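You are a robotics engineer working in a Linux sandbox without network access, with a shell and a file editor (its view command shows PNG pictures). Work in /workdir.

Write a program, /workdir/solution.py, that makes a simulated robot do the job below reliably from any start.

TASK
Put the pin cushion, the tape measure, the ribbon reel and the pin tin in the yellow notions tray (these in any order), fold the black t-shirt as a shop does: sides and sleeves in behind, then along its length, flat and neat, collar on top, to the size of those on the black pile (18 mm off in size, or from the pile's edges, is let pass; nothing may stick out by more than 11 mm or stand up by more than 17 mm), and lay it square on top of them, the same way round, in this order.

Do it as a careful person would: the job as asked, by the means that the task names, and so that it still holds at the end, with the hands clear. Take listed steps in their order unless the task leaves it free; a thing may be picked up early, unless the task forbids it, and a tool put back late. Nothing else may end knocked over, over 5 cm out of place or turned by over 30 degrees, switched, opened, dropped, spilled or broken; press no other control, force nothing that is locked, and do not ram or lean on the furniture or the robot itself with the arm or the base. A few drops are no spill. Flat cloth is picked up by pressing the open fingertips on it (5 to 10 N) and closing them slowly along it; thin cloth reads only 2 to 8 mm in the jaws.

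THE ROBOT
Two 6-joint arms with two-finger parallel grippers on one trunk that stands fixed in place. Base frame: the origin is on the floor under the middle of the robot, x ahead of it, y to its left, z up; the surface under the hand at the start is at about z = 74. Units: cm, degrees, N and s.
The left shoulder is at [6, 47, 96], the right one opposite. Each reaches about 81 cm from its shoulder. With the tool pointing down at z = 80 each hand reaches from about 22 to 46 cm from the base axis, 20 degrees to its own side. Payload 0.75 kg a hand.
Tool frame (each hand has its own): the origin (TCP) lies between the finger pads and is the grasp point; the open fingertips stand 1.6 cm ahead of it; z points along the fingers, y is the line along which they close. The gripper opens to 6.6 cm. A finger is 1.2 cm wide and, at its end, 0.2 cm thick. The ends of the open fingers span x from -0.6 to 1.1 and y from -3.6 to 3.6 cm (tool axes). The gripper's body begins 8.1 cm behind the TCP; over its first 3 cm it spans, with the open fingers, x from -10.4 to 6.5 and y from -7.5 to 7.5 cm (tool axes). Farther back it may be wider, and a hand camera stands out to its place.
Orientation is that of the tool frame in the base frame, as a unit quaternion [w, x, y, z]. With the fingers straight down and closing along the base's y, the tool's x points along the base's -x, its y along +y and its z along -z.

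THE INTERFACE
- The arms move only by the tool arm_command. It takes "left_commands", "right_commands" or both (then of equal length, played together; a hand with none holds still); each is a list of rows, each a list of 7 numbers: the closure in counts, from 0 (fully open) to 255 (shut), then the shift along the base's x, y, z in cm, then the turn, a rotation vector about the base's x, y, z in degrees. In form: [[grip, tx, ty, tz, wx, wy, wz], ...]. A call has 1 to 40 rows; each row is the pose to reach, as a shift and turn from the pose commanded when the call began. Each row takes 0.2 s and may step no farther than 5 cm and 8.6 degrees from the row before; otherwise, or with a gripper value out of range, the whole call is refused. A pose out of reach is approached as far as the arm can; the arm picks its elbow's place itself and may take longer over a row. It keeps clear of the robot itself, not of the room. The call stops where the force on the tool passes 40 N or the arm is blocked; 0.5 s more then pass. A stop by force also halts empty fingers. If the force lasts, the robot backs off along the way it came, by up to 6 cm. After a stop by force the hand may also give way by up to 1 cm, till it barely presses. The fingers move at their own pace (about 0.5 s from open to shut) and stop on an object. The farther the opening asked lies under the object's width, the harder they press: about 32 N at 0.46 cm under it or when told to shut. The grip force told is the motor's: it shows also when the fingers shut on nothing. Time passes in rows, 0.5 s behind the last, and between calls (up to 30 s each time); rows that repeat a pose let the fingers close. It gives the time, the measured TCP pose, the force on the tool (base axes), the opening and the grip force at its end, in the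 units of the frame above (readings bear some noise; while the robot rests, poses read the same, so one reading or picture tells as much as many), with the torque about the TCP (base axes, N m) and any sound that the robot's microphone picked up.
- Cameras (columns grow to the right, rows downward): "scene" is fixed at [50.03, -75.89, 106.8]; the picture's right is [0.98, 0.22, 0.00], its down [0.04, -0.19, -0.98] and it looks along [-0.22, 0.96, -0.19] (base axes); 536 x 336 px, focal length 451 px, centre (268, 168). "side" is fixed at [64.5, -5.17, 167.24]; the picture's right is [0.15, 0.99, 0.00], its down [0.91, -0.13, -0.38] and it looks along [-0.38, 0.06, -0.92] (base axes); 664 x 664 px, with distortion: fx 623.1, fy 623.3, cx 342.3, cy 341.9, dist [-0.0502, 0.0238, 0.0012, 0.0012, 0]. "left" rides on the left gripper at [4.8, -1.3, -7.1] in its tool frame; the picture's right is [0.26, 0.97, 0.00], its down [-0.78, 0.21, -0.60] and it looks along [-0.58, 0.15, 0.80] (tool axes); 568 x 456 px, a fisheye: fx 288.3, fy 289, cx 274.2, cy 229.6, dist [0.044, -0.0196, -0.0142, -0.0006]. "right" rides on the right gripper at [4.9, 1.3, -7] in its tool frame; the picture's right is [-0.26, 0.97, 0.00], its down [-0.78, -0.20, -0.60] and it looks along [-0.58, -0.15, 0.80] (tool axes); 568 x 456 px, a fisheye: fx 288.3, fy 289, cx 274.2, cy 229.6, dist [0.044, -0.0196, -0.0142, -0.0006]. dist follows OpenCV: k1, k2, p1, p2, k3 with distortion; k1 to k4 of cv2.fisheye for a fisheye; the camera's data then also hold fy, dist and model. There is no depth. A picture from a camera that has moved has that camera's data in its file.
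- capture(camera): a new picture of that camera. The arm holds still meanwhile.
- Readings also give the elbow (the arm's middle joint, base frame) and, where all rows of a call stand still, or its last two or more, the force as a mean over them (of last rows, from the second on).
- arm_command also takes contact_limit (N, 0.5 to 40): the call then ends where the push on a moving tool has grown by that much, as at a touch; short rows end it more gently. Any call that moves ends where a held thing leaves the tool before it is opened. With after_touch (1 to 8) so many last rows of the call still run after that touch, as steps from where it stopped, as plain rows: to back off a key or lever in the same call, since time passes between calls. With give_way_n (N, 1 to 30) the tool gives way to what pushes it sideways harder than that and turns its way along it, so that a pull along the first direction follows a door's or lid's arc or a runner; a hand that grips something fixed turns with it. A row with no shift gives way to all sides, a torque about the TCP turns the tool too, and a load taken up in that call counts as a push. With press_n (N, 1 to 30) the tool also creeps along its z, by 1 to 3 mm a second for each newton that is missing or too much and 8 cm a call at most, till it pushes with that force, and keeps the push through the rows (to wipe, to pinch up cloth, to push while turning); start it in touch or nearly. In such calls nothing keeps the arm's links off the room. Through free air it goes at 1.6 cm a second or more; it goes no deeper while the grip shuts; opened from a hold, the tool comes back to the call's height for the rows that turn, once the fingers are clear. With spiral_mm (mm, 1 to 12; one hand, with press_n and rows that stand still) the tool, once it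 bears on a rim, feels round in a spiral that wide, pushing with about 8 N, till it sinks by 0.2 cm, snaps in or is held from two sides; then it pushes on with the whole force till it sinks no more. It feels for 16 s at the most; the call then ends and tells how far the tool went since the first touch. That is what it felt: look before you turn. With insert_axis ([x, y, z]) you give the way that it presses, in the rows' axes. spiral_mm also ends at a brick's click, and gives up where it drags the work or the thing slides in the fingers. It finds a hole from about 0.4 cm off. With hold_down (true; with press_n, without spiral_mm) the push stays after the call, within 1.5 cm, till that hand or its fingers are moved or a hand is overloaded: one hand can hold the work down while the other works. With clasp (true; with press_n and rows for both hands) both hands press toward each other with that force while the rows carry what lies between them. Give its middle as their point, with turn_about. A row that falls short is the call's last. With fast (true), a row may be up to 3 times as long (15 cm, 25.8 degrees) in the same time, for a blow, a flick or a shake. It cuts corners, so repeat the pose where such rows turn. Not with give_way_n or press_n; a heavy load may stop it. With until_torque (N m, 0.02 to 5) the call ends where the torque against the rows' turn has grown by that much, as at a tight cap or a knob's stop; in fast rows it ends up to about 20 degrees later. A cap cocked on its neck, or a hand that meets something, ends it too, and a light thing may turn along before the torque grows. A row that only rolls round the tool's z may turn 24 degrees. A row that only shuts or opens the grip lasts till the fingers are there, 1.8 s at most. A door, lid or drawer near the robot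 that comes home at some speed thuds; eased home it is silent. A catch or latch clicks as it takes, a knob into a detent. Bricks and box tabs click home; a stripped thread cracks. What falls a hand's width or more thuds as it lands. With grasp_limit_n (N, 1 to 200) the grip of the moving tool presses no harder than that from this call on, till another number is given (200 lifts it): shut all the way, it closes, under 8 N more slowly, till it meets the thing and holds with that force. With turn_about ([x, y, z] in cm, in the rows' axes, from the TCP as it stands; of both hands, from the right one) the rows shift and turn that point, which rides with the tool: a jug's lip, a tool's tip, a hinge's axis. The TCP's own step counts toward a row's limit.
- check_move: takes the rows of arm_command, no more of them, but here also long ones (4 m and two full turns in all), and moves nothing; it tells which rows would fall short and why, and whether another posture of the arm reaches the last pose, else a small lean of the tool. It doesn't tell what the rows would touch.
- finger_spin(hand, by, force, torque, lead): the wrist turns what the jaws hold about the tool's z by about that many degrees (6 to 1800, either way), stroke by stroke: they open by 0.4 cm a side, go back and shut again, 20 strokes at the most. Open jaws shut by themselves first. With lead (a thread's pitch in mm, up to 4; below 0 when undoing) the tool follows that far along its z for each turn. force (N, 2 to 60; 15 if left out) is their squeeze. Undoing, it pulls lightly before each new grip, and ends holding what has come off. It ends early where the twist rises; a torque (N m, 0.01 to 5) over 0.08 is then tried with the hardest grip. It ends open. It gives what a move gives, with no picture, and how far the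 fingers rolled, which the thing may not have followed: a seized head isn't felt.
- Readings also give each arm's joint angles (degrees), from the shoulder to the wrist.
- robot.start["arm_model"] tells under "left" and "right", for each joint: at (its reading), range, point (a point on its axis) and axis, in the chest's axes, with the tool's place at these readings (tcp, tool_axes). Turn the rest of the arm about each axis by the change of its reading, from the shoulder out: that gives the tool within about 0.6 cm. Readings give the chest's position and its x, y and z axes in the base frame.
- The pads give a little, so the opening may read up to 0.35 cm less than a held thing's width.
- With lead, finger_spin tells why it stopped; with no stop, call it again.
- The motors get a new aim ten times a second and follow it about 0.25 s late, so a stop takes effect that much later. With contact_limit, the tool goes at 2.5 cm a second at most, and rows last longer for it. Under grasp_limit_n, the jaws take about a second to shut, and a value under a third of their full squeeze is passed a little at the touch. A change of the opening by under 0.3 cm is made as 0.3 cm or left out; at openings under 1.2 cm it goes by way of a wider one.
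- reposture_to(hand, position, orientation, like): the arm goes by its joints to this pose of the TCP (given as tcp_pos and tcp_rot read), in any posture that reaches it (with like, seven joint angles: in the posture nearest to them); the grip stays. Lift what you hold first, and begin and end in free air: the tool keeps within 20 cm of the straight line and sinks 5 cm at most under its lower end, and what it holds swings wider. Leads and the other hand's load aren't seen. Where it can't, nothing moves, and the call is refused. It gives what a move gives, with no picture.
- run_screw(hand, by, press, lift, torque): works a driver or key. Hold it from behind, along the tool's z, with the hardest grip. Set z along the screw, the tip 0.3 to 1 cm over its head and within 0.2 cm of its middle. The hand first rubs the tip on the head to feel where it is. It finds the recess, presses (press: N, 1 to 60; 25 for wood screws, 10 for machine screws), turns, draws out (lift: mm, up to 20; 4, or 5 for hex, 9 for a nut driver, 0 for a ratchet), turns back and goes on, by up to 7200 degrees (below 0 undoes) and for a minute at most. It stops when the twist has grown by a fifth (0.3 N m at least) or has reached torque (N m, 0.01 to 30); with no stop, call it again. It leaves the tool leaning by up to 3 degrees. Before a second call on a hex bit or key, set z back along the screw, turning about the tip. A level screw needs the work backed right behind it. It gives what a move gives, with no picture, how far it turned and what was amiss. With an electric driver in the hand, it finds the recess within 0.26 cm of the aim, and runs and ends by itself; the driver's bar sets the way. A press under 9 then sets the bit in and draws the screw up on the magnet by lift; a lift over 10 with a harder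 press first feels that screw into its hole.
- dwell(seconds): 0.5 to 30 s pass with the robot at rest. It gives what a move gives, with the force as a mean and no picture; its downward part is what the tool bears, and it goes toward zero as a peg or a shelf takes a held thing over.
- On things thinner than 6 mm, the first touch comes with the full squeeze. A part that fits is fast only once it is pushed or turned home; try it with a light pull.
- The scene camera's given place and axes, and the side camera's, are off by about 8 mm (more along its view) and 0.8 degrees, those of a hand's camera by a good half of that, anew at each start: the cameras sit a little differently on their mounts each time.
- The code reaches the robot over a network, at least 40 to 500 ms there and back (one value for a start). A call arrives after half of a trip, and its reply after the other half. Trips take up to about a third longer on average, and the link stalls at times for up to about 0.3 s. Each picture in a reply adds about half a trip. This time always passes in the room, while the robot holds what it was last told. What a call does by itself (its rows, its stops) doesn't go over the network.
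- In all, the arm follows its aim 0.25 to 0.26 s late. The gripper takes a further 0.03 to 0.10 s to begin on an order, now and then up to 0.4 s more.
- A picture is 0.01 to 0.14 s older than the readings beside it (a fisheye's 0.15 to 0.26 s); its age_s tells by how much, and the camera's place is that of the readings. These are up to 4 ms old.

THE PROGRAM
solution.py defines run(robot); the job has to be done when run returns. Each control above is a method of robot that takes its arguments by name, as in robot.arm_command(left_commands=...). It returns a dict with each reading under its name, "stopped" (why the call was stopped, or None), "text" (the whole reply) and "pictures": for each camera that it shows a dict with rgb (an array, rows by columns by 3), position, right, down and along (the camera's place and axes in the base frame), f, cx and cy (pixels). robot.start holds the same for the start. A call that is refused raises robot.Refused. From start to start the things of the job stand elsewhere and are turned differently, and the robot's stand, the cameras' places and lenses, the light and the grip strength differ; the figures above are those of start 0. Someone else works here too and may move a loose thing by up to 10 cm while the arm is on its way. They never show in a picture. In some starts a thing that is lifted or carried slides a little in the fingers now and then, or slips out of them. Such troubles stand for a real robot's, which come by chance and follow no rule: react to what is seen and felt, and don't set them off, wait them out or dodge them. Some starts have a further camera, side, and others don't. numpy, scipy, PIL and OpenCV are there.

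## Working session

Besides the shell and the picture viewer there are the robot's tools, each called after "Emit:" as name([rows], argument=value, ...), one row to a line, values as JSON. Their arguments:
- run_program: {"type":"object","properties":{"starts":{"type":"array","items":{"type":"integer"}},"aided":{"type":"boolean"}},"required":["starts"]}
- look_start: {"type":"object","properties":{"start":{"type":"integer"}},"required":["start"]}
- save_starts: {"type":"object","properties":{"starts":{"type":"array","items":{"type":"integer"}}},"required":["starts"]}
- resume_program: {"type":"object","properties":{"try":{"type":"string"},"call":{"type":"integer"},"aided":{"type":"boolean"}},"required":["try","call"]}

Start 0 reads:
time_s: 0.0
left_tcp_pos: [35.72, 21.65, 101.69]
left_tcp_rot: [-0.005, 0.001, 1.0, 0.005]
left_force: [0.3, 0.3, -0.5]
left_ft_torque: [-0.01, 0.04, 0.01]
left_gripper_width: 6.61
left_grip_force: 0.1
left_joint angles: [40.5, 7.0, 0.0, 89.5, 0.0, 84.4, 40.3]
left_elbow: [13.3, 40.81, 125.11]
right_tcp_pos: [27.17, -9.63, 106.08]
right_tcp_rot: [-0.003, -0.002, 1.0, -0.007]
right_force: [-0.3, 0.5, 0.4]
right_ft_torque: [0.01, -0.02, 0.04]
right_gripper_width: 6.61
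right_grip_force: 0.1
right_joint angles: [60.5, 14.7, 0.0, 70.5, -0.1, 95.8, 60.2]
right_elbow: [12.6, -35.41, 123.5]
chest position: [-0.02, 0.01, 96.0]
chest axes: [[1.0, 0.0004, 0.0], [-0.0004, 1.0, 0.0], [0.0, 0.0, 1.0]]
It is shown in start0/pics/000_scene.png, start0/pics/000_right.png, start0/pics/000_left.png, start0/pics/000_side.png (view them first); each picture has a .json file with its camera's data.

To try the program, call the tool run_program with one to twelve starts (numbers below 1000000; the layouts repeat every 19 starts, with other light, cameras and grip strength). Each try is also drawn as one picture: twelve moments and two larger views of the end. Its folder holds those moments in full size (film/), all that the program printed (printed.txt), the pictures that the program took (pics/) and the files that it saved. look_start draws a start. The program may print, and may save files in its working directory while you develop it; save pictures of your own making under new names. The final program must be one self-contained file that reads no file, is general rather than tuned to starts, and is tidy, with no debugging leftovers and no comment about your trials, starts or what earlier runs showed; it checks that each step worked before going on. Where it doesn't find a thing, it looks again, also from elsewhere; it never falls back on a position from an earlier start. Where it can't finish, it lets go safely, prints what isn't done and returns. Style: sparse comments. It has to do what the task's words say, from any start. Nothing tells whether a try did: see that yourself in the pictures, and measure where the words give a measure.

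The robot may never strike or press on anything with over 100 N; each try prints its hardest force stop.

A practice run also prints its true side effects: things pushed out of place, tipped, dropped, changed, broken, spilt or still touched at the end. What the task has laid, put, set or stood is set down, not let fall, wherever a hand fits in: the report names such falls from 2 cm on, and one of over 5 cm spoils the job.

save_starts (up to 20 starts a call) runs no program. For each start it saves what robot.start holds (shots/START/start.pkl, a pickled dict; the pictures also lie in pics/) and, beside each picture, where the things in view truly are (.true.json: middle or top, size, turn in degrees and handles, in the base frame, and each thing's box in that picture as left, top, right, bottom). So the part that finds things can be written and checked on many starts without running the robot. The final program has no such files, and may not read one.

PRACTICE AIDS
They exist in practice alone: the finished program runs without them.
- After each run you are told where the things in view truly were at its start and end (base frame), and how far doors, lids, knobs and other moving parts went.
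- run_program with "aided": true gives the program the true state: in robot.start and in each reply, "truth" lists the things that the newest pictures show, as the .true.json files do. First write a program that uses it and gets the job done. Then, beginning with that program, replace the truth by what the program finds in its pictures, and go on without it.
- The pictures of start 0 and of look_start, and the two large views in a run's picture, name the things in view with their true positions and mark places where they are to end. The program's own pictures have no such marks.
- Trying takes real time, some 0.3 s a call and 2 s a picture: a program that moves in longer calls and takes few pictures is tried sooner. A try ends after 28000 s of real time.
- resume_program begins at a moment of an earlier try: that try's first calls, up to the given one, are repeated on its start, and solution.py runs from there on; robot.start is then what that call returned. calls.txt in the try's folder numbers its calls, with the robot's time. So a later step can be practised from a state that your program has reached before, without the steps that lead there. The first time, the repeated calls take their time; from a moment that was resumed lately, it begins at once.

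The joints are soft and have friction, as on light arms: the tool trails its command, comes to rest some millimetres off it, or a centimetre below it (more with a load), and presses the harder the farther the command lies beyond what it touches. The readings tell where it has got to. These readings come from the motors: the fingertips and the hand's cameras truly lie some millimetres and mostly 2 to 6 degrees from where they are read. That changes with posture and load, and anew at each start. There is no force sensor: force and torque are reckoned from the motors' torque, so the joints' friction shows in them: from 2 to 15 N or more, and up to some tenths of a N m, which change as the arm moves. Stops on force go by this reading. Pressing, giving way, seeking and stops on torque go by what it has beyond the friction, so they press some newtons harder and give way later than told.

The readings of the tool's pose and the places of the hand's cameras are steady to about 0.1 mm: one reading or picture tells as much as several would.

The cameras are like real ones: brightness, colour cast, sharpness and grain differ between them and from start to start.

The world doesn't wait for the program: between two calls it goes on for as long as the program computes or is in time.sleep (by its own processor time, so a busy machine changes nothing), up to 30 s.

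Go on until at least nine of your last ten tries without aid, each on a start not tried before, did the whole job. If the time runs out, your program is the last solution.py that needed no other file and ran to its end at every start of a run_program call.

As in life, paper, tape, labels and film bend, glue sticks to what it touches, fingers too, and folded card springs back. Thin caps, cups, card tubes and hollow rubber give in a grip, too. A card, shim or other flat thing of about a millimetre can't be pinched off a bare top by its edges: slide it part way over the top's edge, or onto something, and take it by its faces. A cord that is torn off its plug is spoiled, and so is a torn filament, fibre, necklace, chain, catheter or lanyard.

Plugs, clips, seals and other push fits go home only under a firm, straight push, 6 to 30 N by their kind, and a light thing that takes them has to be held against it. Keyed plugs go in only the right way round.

```bash
cd /workdir; ls -laR . | head -50; cat start0/pics/*.json; nproc; free -g; python3 -c "import cv2, scipy, numpy; print(cv2.__version__, scipy.__version__, numpy.__version__)"
```

```text
.:
total 16
drwxr-xr-x  4 agent agent 4096 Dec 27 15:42 .
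drwxr-xr-x 22 root  root  4096 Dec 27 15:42 ..
drwxr-xr-x  2 agent agent 4096 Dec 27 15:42 pics
drwxr-xr-x  3 agent agent 4096 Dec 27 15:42 start0

./pics:
total 8
drwxr-xr-x 2 agent agent 4096 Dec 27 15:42 .
drwxr-xr-x 4 agent agent 4096 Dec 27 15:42 ..

./start0:
total 12
drwxr-xr-x 3 agent agent 4096 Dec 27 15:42 .
drwxr-xr-x 4 agent agent 4096 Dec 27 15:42 ..
drwxr-xr-x 2 agent agent 4096 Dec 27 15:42 pics

./start0/pics:
total 1520
drwxr-xr-x 2 agent agent   4096 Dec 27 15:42 .
drwxr-xr-x 3 agent agent   4096 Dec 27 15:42 ..
-rw-r--r-- 1 agent agent    272 Jan  1  1970 000_left.json
-rw-r--r-- 1 agent agent 351435 Jan  1  1970 000_left.png
-rw-r--r-- 1 agent agent    274 Jan  1  1970 000_right.json
-rw-r--r-- 1 agent agent 286030 Jan  1  1970 000_right.png
-rw-r--r-- 1 agent agent    192 Jan  1  1970 000_scene.json
-rw-r--r-- 1 agent agent 269378 Jan  1  1970 000_scene.png
-rw-r--r-- 1 agent agent    272 Jan  1  1970 000_side.json
-rw-r--r-- 1 agent agent 622268 Jan  1  1970 000_side.png
{"position": [30.99, 20.34, 108.72], "right": [-0.2544, 0.967, 0.0131], "down": [0.7818, 0.1976, 0.5915], "along": [0.5693, 0.1607, -0.8062], "f": 288.3, "cx": 274.2, "cy": 229.6, "fy": 289.0, "dist": [0.044, -0.0196, -0.0142, -0.0006], "model": "fisheye", "age_s": 0.224}{"position": [22.39, -8.3, 113.11], "right": [0.2513, 0.9678, -0.0146], "down": [0.7804, -0.1937, 0.5946], "along": [0.5726, -0.1609, -0.8039], "f": 288.3, "cx": 274.2, "cy": 229.6, "fy": 289.0, "dist": [0.044, -0.0196, -0.0142, -0.0006], "model": "fisheye", "age_s": 0.237}{"position": [50.03, -75.89, 106.8], "right": [0.9755, 0.22, 0.0], "down": [0.042, -0.1861, -0.9816], "along": [-0.2159, 0.9576, -0.1908], "f": 451.2, "cx": 268.0, "cy": 168.0, "age_s": 0.037}{"position": [64.5, -5.17, 167.24], "right": [0.1456, 0.9893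, 0.0], "down": [0.9138, -0.1345, -0.3833], "along": [-0.3792, 0.0558, -0.9236], "f": 623.1, "cx": 342.3, "cy": 341.9, "fy": 623.3, "dist": [-0.0502, 0.0238, 0.0012, 0.0012, 0], "model": "radial", "age_s": 0.035}2
               total        used        free      shared  buff/cache   available
Mem:               3           0           3           0           0           3
Swap:              0           0           0
4.12.0 1.16.1 2.3.5
```

View /workdir/start0/pics/000_scene.png

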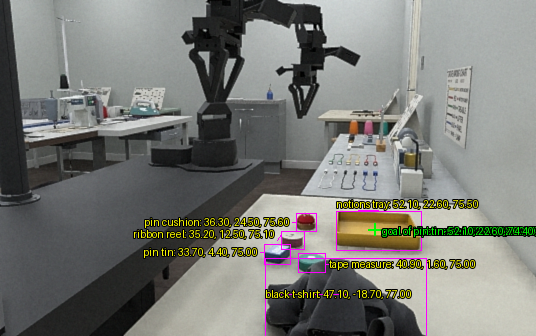

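View /workdir/start0/pics/000_side.png

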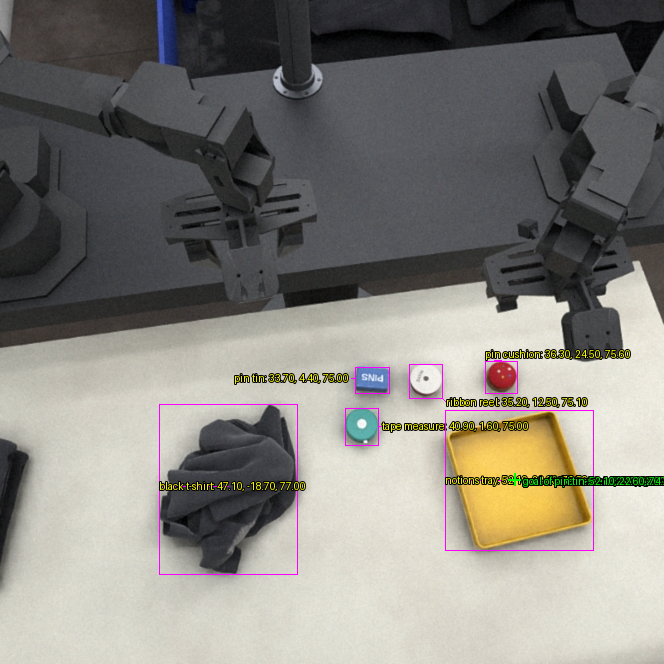

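View /workdir/start0/pics/000_left.png

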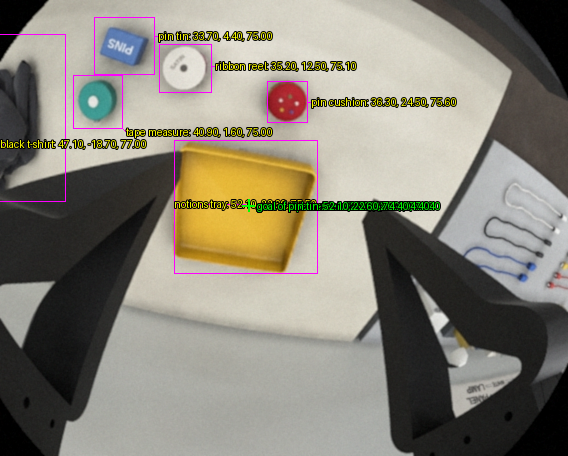

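View /workdir/start0/pics/000_right.png

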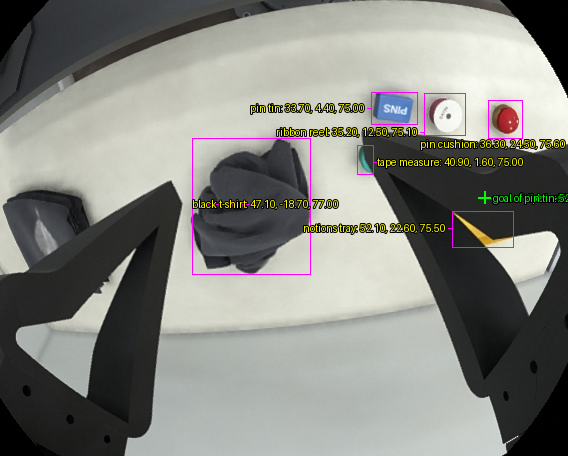

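Emit:
save_starts(starts=[0,1,2,3,4,5,6,7,8,9,10,11,12,13,14,15,16,17,18])

```text
shots/0: start.pkl, pics/000_scene.true.json, pics/000_right.true.json, pics/000_left.true.json, pics/000_side.true.json
shots/1: start.pkl, pics/000_scene.true.json, pics/000_right.true.json, pics/000_left.true.json, pics/000_side.true.json
shots/2: start.pkl, pics/000_scene.true.json, pics/000_right.true.json, pics/000_left.true.json, pics/000_side.true.json
shots/3: start.pkl, pics/000_scene.true.json, pics/000_right.true.json, pics/000_left.true.json, pics/000_side.true.json
shots/4: start.pkl, pics/000_scene.true.json, pics/000_right.true.json, pics/000_left.true.json, pics/000_side.true.json
shots/5: start.pkl, pics/000_scene.true.json, pics/000_right.true.json, pics/000_left.true.json, pics/000_side.true.json
shots/6: start.pkl, pics/000_scene.true.json, pics/000_right.true.json, pics/000_left.true.json, pics/000_side.true.json
shots/7: start.pkl, pics/000_scene.true.json, pics/000_right.true.json, pics/000_left.true.json, pics/000_side.true.json
shots/8: start.pkl, pics/000_scene.true.json, pics/000_right.true.json, pics/000_left.true.json, pics/000_side.true.json
shots/9: start.pkl, pics/000_scene.true.json, pics/000_right.true.json, pics/000_left.true.json, pics/000_side.true.json
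shots/10: start.pkl, pics/000_scene.true.json, pics/000_right.true.json, pics/000_left.true.json, pics/000_side.true.json
shots/11: start.pkl, pics/000_scene.true.json, pics/000_right.true.json, pics/000_left.true.json, pics/000_side.true.json
shots/12: start.pkl, pics/000_scene.true.json, pics/000_right.true.json, pics/000_left.true.json, pics/000_side.true.json
shots/13: start.pkl, pics/000_scene.true.json, pics/000_right.true.json, pics/000_left.true.json, pics/000_side.true.json
shots/14: start.pkl, pics/000_scene.true.json, pics/000_right.true.json, pics/000_left.true.json, pics/000_side.true.json
shots/15: start.pkl, pics/000_scene.true.json, pics/000_right.true.json, pics/000_left.true.json, pics/000_side.true.json
shots/16: start.pkl, pics/000_scene.true.json, pics/000_right.true.json, pics/000_left.true.json, pics/000_side.true.json
shots/17: start.pkl, pics/000_scene.true.json, pics/000_right.true.json, pics/000_left.true.json, pics/000_side.true.json
shots/18: start.pkl, pics/000_scene.true.json, pics/000_right.true.json, pics/000_left.true.json, pics/000_side.true.json
```

```bash
cd /workdir; ls shots/0/pics; cat shots/0/pics/*.true.json; python3 -c "
import pickle
d=pickle.load(open('shots/0/start.pkl','rb'))
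for k,v in d.items():
    if k=='pictures':
        for c,p in v.items(): print(c,{a:(b if a!='rgb' else b.shape) for a,b in p.items()})
    else: print(k,repr(v))
"
```

```text
000_left.json
000_left.png
000_left.true.json
000_right.json
000_right.png
000_right.true.json
000_scene.json
000_scene.png
000_scene.true.json
000_side.json
000_side.png
000_side.true.json
{"time_s": 0.0, "things": [{"name": "pin cushion", "centre": [36.3, 24.5, 75.6], "size": [4.6, 4.6, 3.2], "yaw": -104.0, "tilt": 0, "foot_top_z": [74.0, 77.2], "box": [267, 81, 307, 122]}, {"name": "yellow notions tray", "top": [52.1, 22.6, 74.4], "size": [16.0, 16.0], "yaw": 93.0}, {"name": "tape measure", "centre": [40.9, 1.6, 75.0], "size": [5.4, 5.0, 2.0], "yaw": 3.0, "tilt": 0, "foot_top_z": [74.0, 76.0], "box": [73, 75, 122, 128]}, {"name": "ribbon reel", "centre": [35.2, 12.5, 75.1], "size": [4.8, 4.8, 2.2], "yaw": 147.0, "tilt": 0, "foot_top_z": [74.0, 76.2], "box": [159, 44, 211, 92]}, {"name": "pin tin", "centre": [33.7, 4.4, 75.0], "size": [5.0, 3.5, 2.0], "yaw": -103.0, "tilt": 0, "foot_top_z": [74.0, 76.0], "box": [94, 17, 154, 74]}, {"name": "black t-shirt", "centre": [47.1, -18.7, 77.0], "corners": [[35.6, -12.0, 75.5], [48.9, -29.2, 75.3], [58.9, -19.2, 74.6], [44.4, -9.0, 74.9]], "top_z": 82.8, "own_corners": [[39.0, -18.8, 74.2], [46.7, -21.8, 74.4], [48.2, -27.3, 74.1], [39.4, -11.6, 74.1]], "lies_open": 0.18, "neck": [57.3, -18.5, 74.9], "box": [-49, 34, 65, 201]}, {"name": "notions tray", "centre": [52.1, 22.6, 75.5], "size": [17.0, 17.0, 3.0], "yaw": -87.0, "tilt": 0, "foot_top_z": [74.0, 77.0], "box": [174, 140, 317, 273]}]}{"time_s": 0.0, "things": [{"name": "pin cushion", "centre": [36.3, 24.5, 75.6], "size": [4.6, 4.6, 3.2], "yaw": -104.0, "tilt": 0, "foot_top_z": [74.0, 77.2], "box":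 [488, 100, 522, 138]}, {"name": "yellow notions tray", "top": [52.1, 22.6, 74.4], "size": [16.0, 16.0], "yaw": 93.0}, {"name": "tape measure", "centre": [40.9, 1.6, 75.0], "size": [5.4, 5.0, 2.0], "yaw": 3.0, "tilt": 0, "foot_top_z": [74.0, 76.0], "box": [357, 145, 373, 174]}, {"name": "ribbon reel", "centre": [35.2, 12.5, 75.1], "size": [4.8, 4.8, 2.2], "yaw": 147.0, "tilt": 0, "foot_top_z": [74.0, 76.2], "box": [424, 93, 465, 135]}, {"name": "pin tin", "centre": [33.7, 4.4, 75.0], "size": [5.0, 3.5, 2.0], "yaw": -103.0, "tilt": 0, "foot_top_z": [74.0, 76.0], "box": [371, 92, 417, 124]}, {"name": "black t-shirt", "centre": [47.1, -18.7, 77.0], "corners": [[35.6, -12.0, 75.5], [48.9, -29.2, 75.3], [58.9, -19.2, 74.6], [44.4, -9.0, 74.9]], "top_z": 82.8, "own_corners": [[39.0, -18.8, 74.2], [46.7, -21.8, 74.4], [48.2, -27.3, 74.1], [39.4, -11.6, 74.1]], "lies_open": 0.18, "neck": [57.3, -18.5, 74.9], "box": [192, 138, 310, 274]}, {"name": "notions tray", "centre": [52.1, 22.6, 75.5], "size": [17.0, 17.0, 3.0], "yaw": -87.0, "tilt": 0, "foot_top_z": [74.0, 77.0], "box": [452, 211, 513, 247]}]}{"time_s": 0.0, "things": [{"name": "pin cushion", "centre": [36.3, 24.5, 75.6], "size": [4.6, 4.6, 3.2], "yaw": -104.0, "tilt": 0, "foot_top_z": [74.0, 77.2], "box": [296, 213, 316, 231]}, {"name": "yellow notions tray", "top": [52.1, 22.6, 74.4], "size": [16.0, 16.0], "yaw": 93.0}, {"name": "tape measure", "centre": [40.9, 1.6, 75.0], "size": [5.4, 5.0, 2.0], "yaw": 3.0, "tilt": 0, "foot_top_z": [74.0, 76.0], "box": [298, 253, 325, 272]}, {"name": "ribbon reel", "centre": [35.2, 12.5, 75.1], "size": [4.8, 4.8, 2.2], "yaw": 147.0, "tilt": 0, "foot_top_z": [74.0, 76.2], "box": [281, 231, 304, 249]}, {"name": "pin tin", "centre": [33.7, 4.4, 75.0], "size": [5.0, 3.5, 2.0], "yaw": -103.0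, "tilt": 0, "foot_top_z": [74.0, 76.0], "box": [264, 244, 290, 264]}, {"name": "black t-shirt", "centre": [47.1, -18.7, 77.0], "corners": [[35.6, -12.0, 75.5], [48.9, -29.2, 75.3], [58.9, -19.2, 74.6], [44.4, -9.0, 74.9]], "top_z": 82.8, "own_corners": [[39.0, -18.8, 74.2], [46.7, -21.8, 74.4], [48.2, -27.3, 74.1], [39.4, -11.6, 74.1]], "lies_open": 0.18, "neck": [57.3, -18.5, 74.9], "box": [265, 258, 426, 336]}, {"name": "notions tray", "centre": [52.1, 22.6, 75.5], "size": [17.0, 17.0, 3.0], "yaw": -87.0, "tilt": 0, "foot_top_z": [74.0, 77.0], "box": [336, 211, 421, 250]}]}{"time_s": 0.0, "things": [{"name": "pin cushion", "centre": [36.3, 24.5, 75.6], "size": [4.6, 4.6, 3.2], "yaw": -104.0, "tilt": 0, "foot_top_z": [74.0, 77.2], "box": [485, 361, 517, 393]}, {"name": "yellow notions tray", "top": [52.1, 22.6, 74.4], "size": [16.0, 16.0], "yaw": 93.0}, {"name": "tape measure", "centre": [40.9, 1.6, 75.0], "size": [5.4, 5.0, 2.0], "yaw": 3.0, "tilt": 0, "foot_top_z": [74.0, 76.0], "box": [345, 408, 378, 445]}, {"name": "ribbon reel", "centre": [35.2, 12.5, 75.1], "size": [4.8, 4.8, 2.2], "yaw": 147.0, "tilt": 0, "foot_top_z": [74.0, 76.2], "box": [409, 364, 442, 398]}, {"name": "pin tin", "centre": [33.7, 4.4, 75.0], "size": [5.0, 3.5, 2.0], "yaw": -103.0, "tilt": 0, "foot_top_z": [74.0, 76.0], "box": [355, 367, 389, 393]}, {"name": "black t-shirt", "centre": [47.1, -18.7, 77.0], "corners": [[35.6, -12.0, 75.5], [48.9, -29.2, 75.3], [58.9, -19.2, 74.6], [44.4, -9.0, 74.9]], "top_z": 82.8, "own_corners": [[39.0, -18.8, 74.2], [46.7, -21.8, 74.4], [48.2, -27.3, 74.1], [39.4, -11.6, 74.1]], "lies_open": 0.18, "neck": [57.3, -18.5, 74.9], "box": [159, 404, 297, 574]}, {"name": "notions tray", "centre": [52.1, 22.6, 75.5], "size": [17.0, 17.0, 3.0], "yaw": -87.0, "tilt": 0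, "foot_top_z": [74.0, 77.0], "box": [445, 410, 593, 550]}]}stopped None
text 'time_s: 0.0\nleft_tcp_pos: [35.72, 21.65, 101.69]\nleft_tcp_rot: [-0.005, 0.001, 1.0, 0.005]\nleft_force: [0.3, 0.3, -0.5]\nleft_ft_torque: [-0.01, 0.04, 0.01]\nleft_gripper_width: 6.61\nleft_grip_force: 0.1\nleft_joint angles: [40.5, 7.0, 0.0, 89.5, 0.0, 84.4, 40.3]\nleft_elbow: [13.3, 40.81, 125.11]\nright_tcp_pos: [27.17, -9.63, 106.08]\nright_tcp_rot: [-0.003, -0.002, 1.0, -0.007]\nright_force: [-0.3, 0.5, 0.4]\nright_ft_torque: [0.01, -0.02, 0.04]\nright_gripper_width: 6.61\nright_grip_force: 0.1\nright_joint angles: [60.5, 14.7, 0.0, 70.5, -0.1, 95.8, 60.2]\nright_elbow: [12.6, -35.41, 123.5]\nchest position: [-0.02, 0.01, 96.0]\nchest axes: [[1.0, 0.0004, 0.0], [-0.0004, 1.0, 0.0], [0.0, 0.0, 1.0]]'
time_s 0.0
left_tcp_pos [35.72, 21.65, 101.69]
left_tcp_rot [-0.005, 0.001, 1.0, 0.005]
left_force [0.3, 0.3, -0.5]
left_ft_torque [-0.01, 0.04, 0.01]
left_gripper_width 6.61
left_grip_force 0.1
left_joint angles [40.5, 7.0, 0.0, 89.5, 0.0, 84.4, 40.3]
left_elbow [13.3, 40.81, 125.11]
right_tcp_pos [27.17, -9.63, 106.08]
right_tcp_rot [-0.003, -0.002, 1.0, -0.007]
right_force [-0.3, 0.5, 0.4]
right_ft_torque [0.01, -0.02, 0.04]
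right_gripper_width 6.61
right_grip_force 0.1
right_joint angles [60.5, 14.7, 0.0, 70.5, -0.1, 95.8, 60.2]
right_elbow [12.6, -35.41, 123.5]
chest position [-0.02, 0.01, 96.0]
chest axes [[1.0, 0.0004, 0.0], [-0.0004, 1.0, 0.0], [0.0, 0.0, 1.0]]
scene {'position': array([ 50.03, -75.89, 106.8 ]), 'right': array([0.9755, 0.22  , 0.    ]), 'down': array([ 0.042 , -0.1861, -0.9816]), 'along': array([-0.2159,  0.9576, -0.1908]), 'f': 451.2, 'cx': 268.0, 'cy': 168.0, 'age_s': 0.037, 'rgb': (336, 536, 3)}
right {'position': array([ 22.39,  -8.3 , 113.11]), 'right': array([ 0.2513,  0.9678, -0.0146]), 'down': array([ 0.7804, -0.1937,  0.5946]), 'along': array([ 0.5726, -0.1609, -0.8039]), 'f': 288.3, 'cx': 274.2, 'cy': 229.6, 'fy': 289.0, 'dist': array([ 0.044 , -0.0196, -0.0142, -0.0006]), 'model': 'fisheye', 'age_s': 0.237, 'rgb': (456, 568, 3)}
left {'position': array([ 30.99,  20.34, 108.72]), 'right': array([-0.2544,  0.967 ,  0.0131]), 'down': array([0.7818, 0.1976, 0.5915]), 'along': array([ 0.5693,  0.1607, -0.8062]), 'f': 288.3, 'cx': 274.2, 'cy': 229.6, 'fy': 289.0, 'dist': array([ 0.044 , -0.0196, -0.0142, -0.0006]), 'model': 'fisheye', 'age_s': 0.224, 'rgb': (456, 568, 3)}
side {'position': array([ 64.5 ,  -5.17, 167.24]), 'right': array([0.1456, 0.9893, 0.    ]), 'down': array([ 0.9138, -0.1345, -0.3833]), 'along': array([-0.3792,  0.0558, -0.9236]), 'f': 623.1, 'cx': 342.3, 'cy': 341.9, 'fy': 623.3, 'dist': array([-0.0502,  0.0238,  0.0012,  0.0012,  0.    ]), 'model': 'radial', 'age_s': 0.035, 'rgb': (664, 664, 3)}
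arm_model {'left': {'at': [40.47, 6.99, 0.0, 89.5, -0.03, 84.36, 40.27], 'range': [[-175.0, 175.0], [-104.0, 70.0], [0.0, 0.0], [2.0, 178.0], [-175.0, 175.0], [-105.0, 126.0], [-175.0, 175.0]], 'point': [[6.0, 47.0, -4.81], [6.0, 47.0, 0.0], [6.0, 47.0, 0.0], [13.27, 40.79, 29.05], [28.39, 27.89, 26.79], [35.95, 21.45, 25.66], [35.83, 21.55, 15.19]], 'axis': [[0.0, 0.0, -1.0], [0.6491, 0.7607, 0.0], [0.0, 0.0, 0.0], [0.6491, 0.7607, 0.0], [-0.7558, 0.645, 0.113], [0.6492, 0.7607, 0.0006], [0.0108, -0.01, 0.9999]], 'slides': [False, False, False, False, False, False, False], 'tcp': [35.74, 21.64, 5.69], 'tool_axes': [[-0.9999, 0.0028, 0.01], [0.0029, 0.9999, 0.01], [-0.01, 0.01, -0.9999]]}, 'right': {'at': [60.5, 14.69, 0.0, 70.46, -0.06, 95.79, 60.24], 'range': [[-175.0, 175.0], [-104.0, 70.0], [0.0, 0.0], [2.0, 178.0], [-175.0, 175.0], [-105.0, 126.0], [-175.0, 175.0]], 'point': [[6.0, -47.0, -4.8], [6.0, -47.0, 0.0], [6.0, -47.0, 0.0], [12.58, -35.36, 27.51], [22.4, -18.02, 29.2], [27.31, -9.35, 30.05], [27.23, -9.5, 19.57]], 'axis': [[0.0, 0.0, 1.0], [-0.8703, 0.4925, 0.0], [0.0, 0.0, 0.0], [-0.8703, 0.4925, 0.0], [0.4907, 0.8672, 0.0846], [-0.8703, 0.4926, -0.001], [-0.0072, -0.0148, -0.9999]], 'slides': [False, False, False, False, False, False, False], 'tcp': [27.17, -9.64, 10.07], 'tool_axes': [[-1.0, -0.0036, 0.0064], [-0.0037, 0.9999, -0.0147], [-0.0064, -0.0148, -0.9999]]}}
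```

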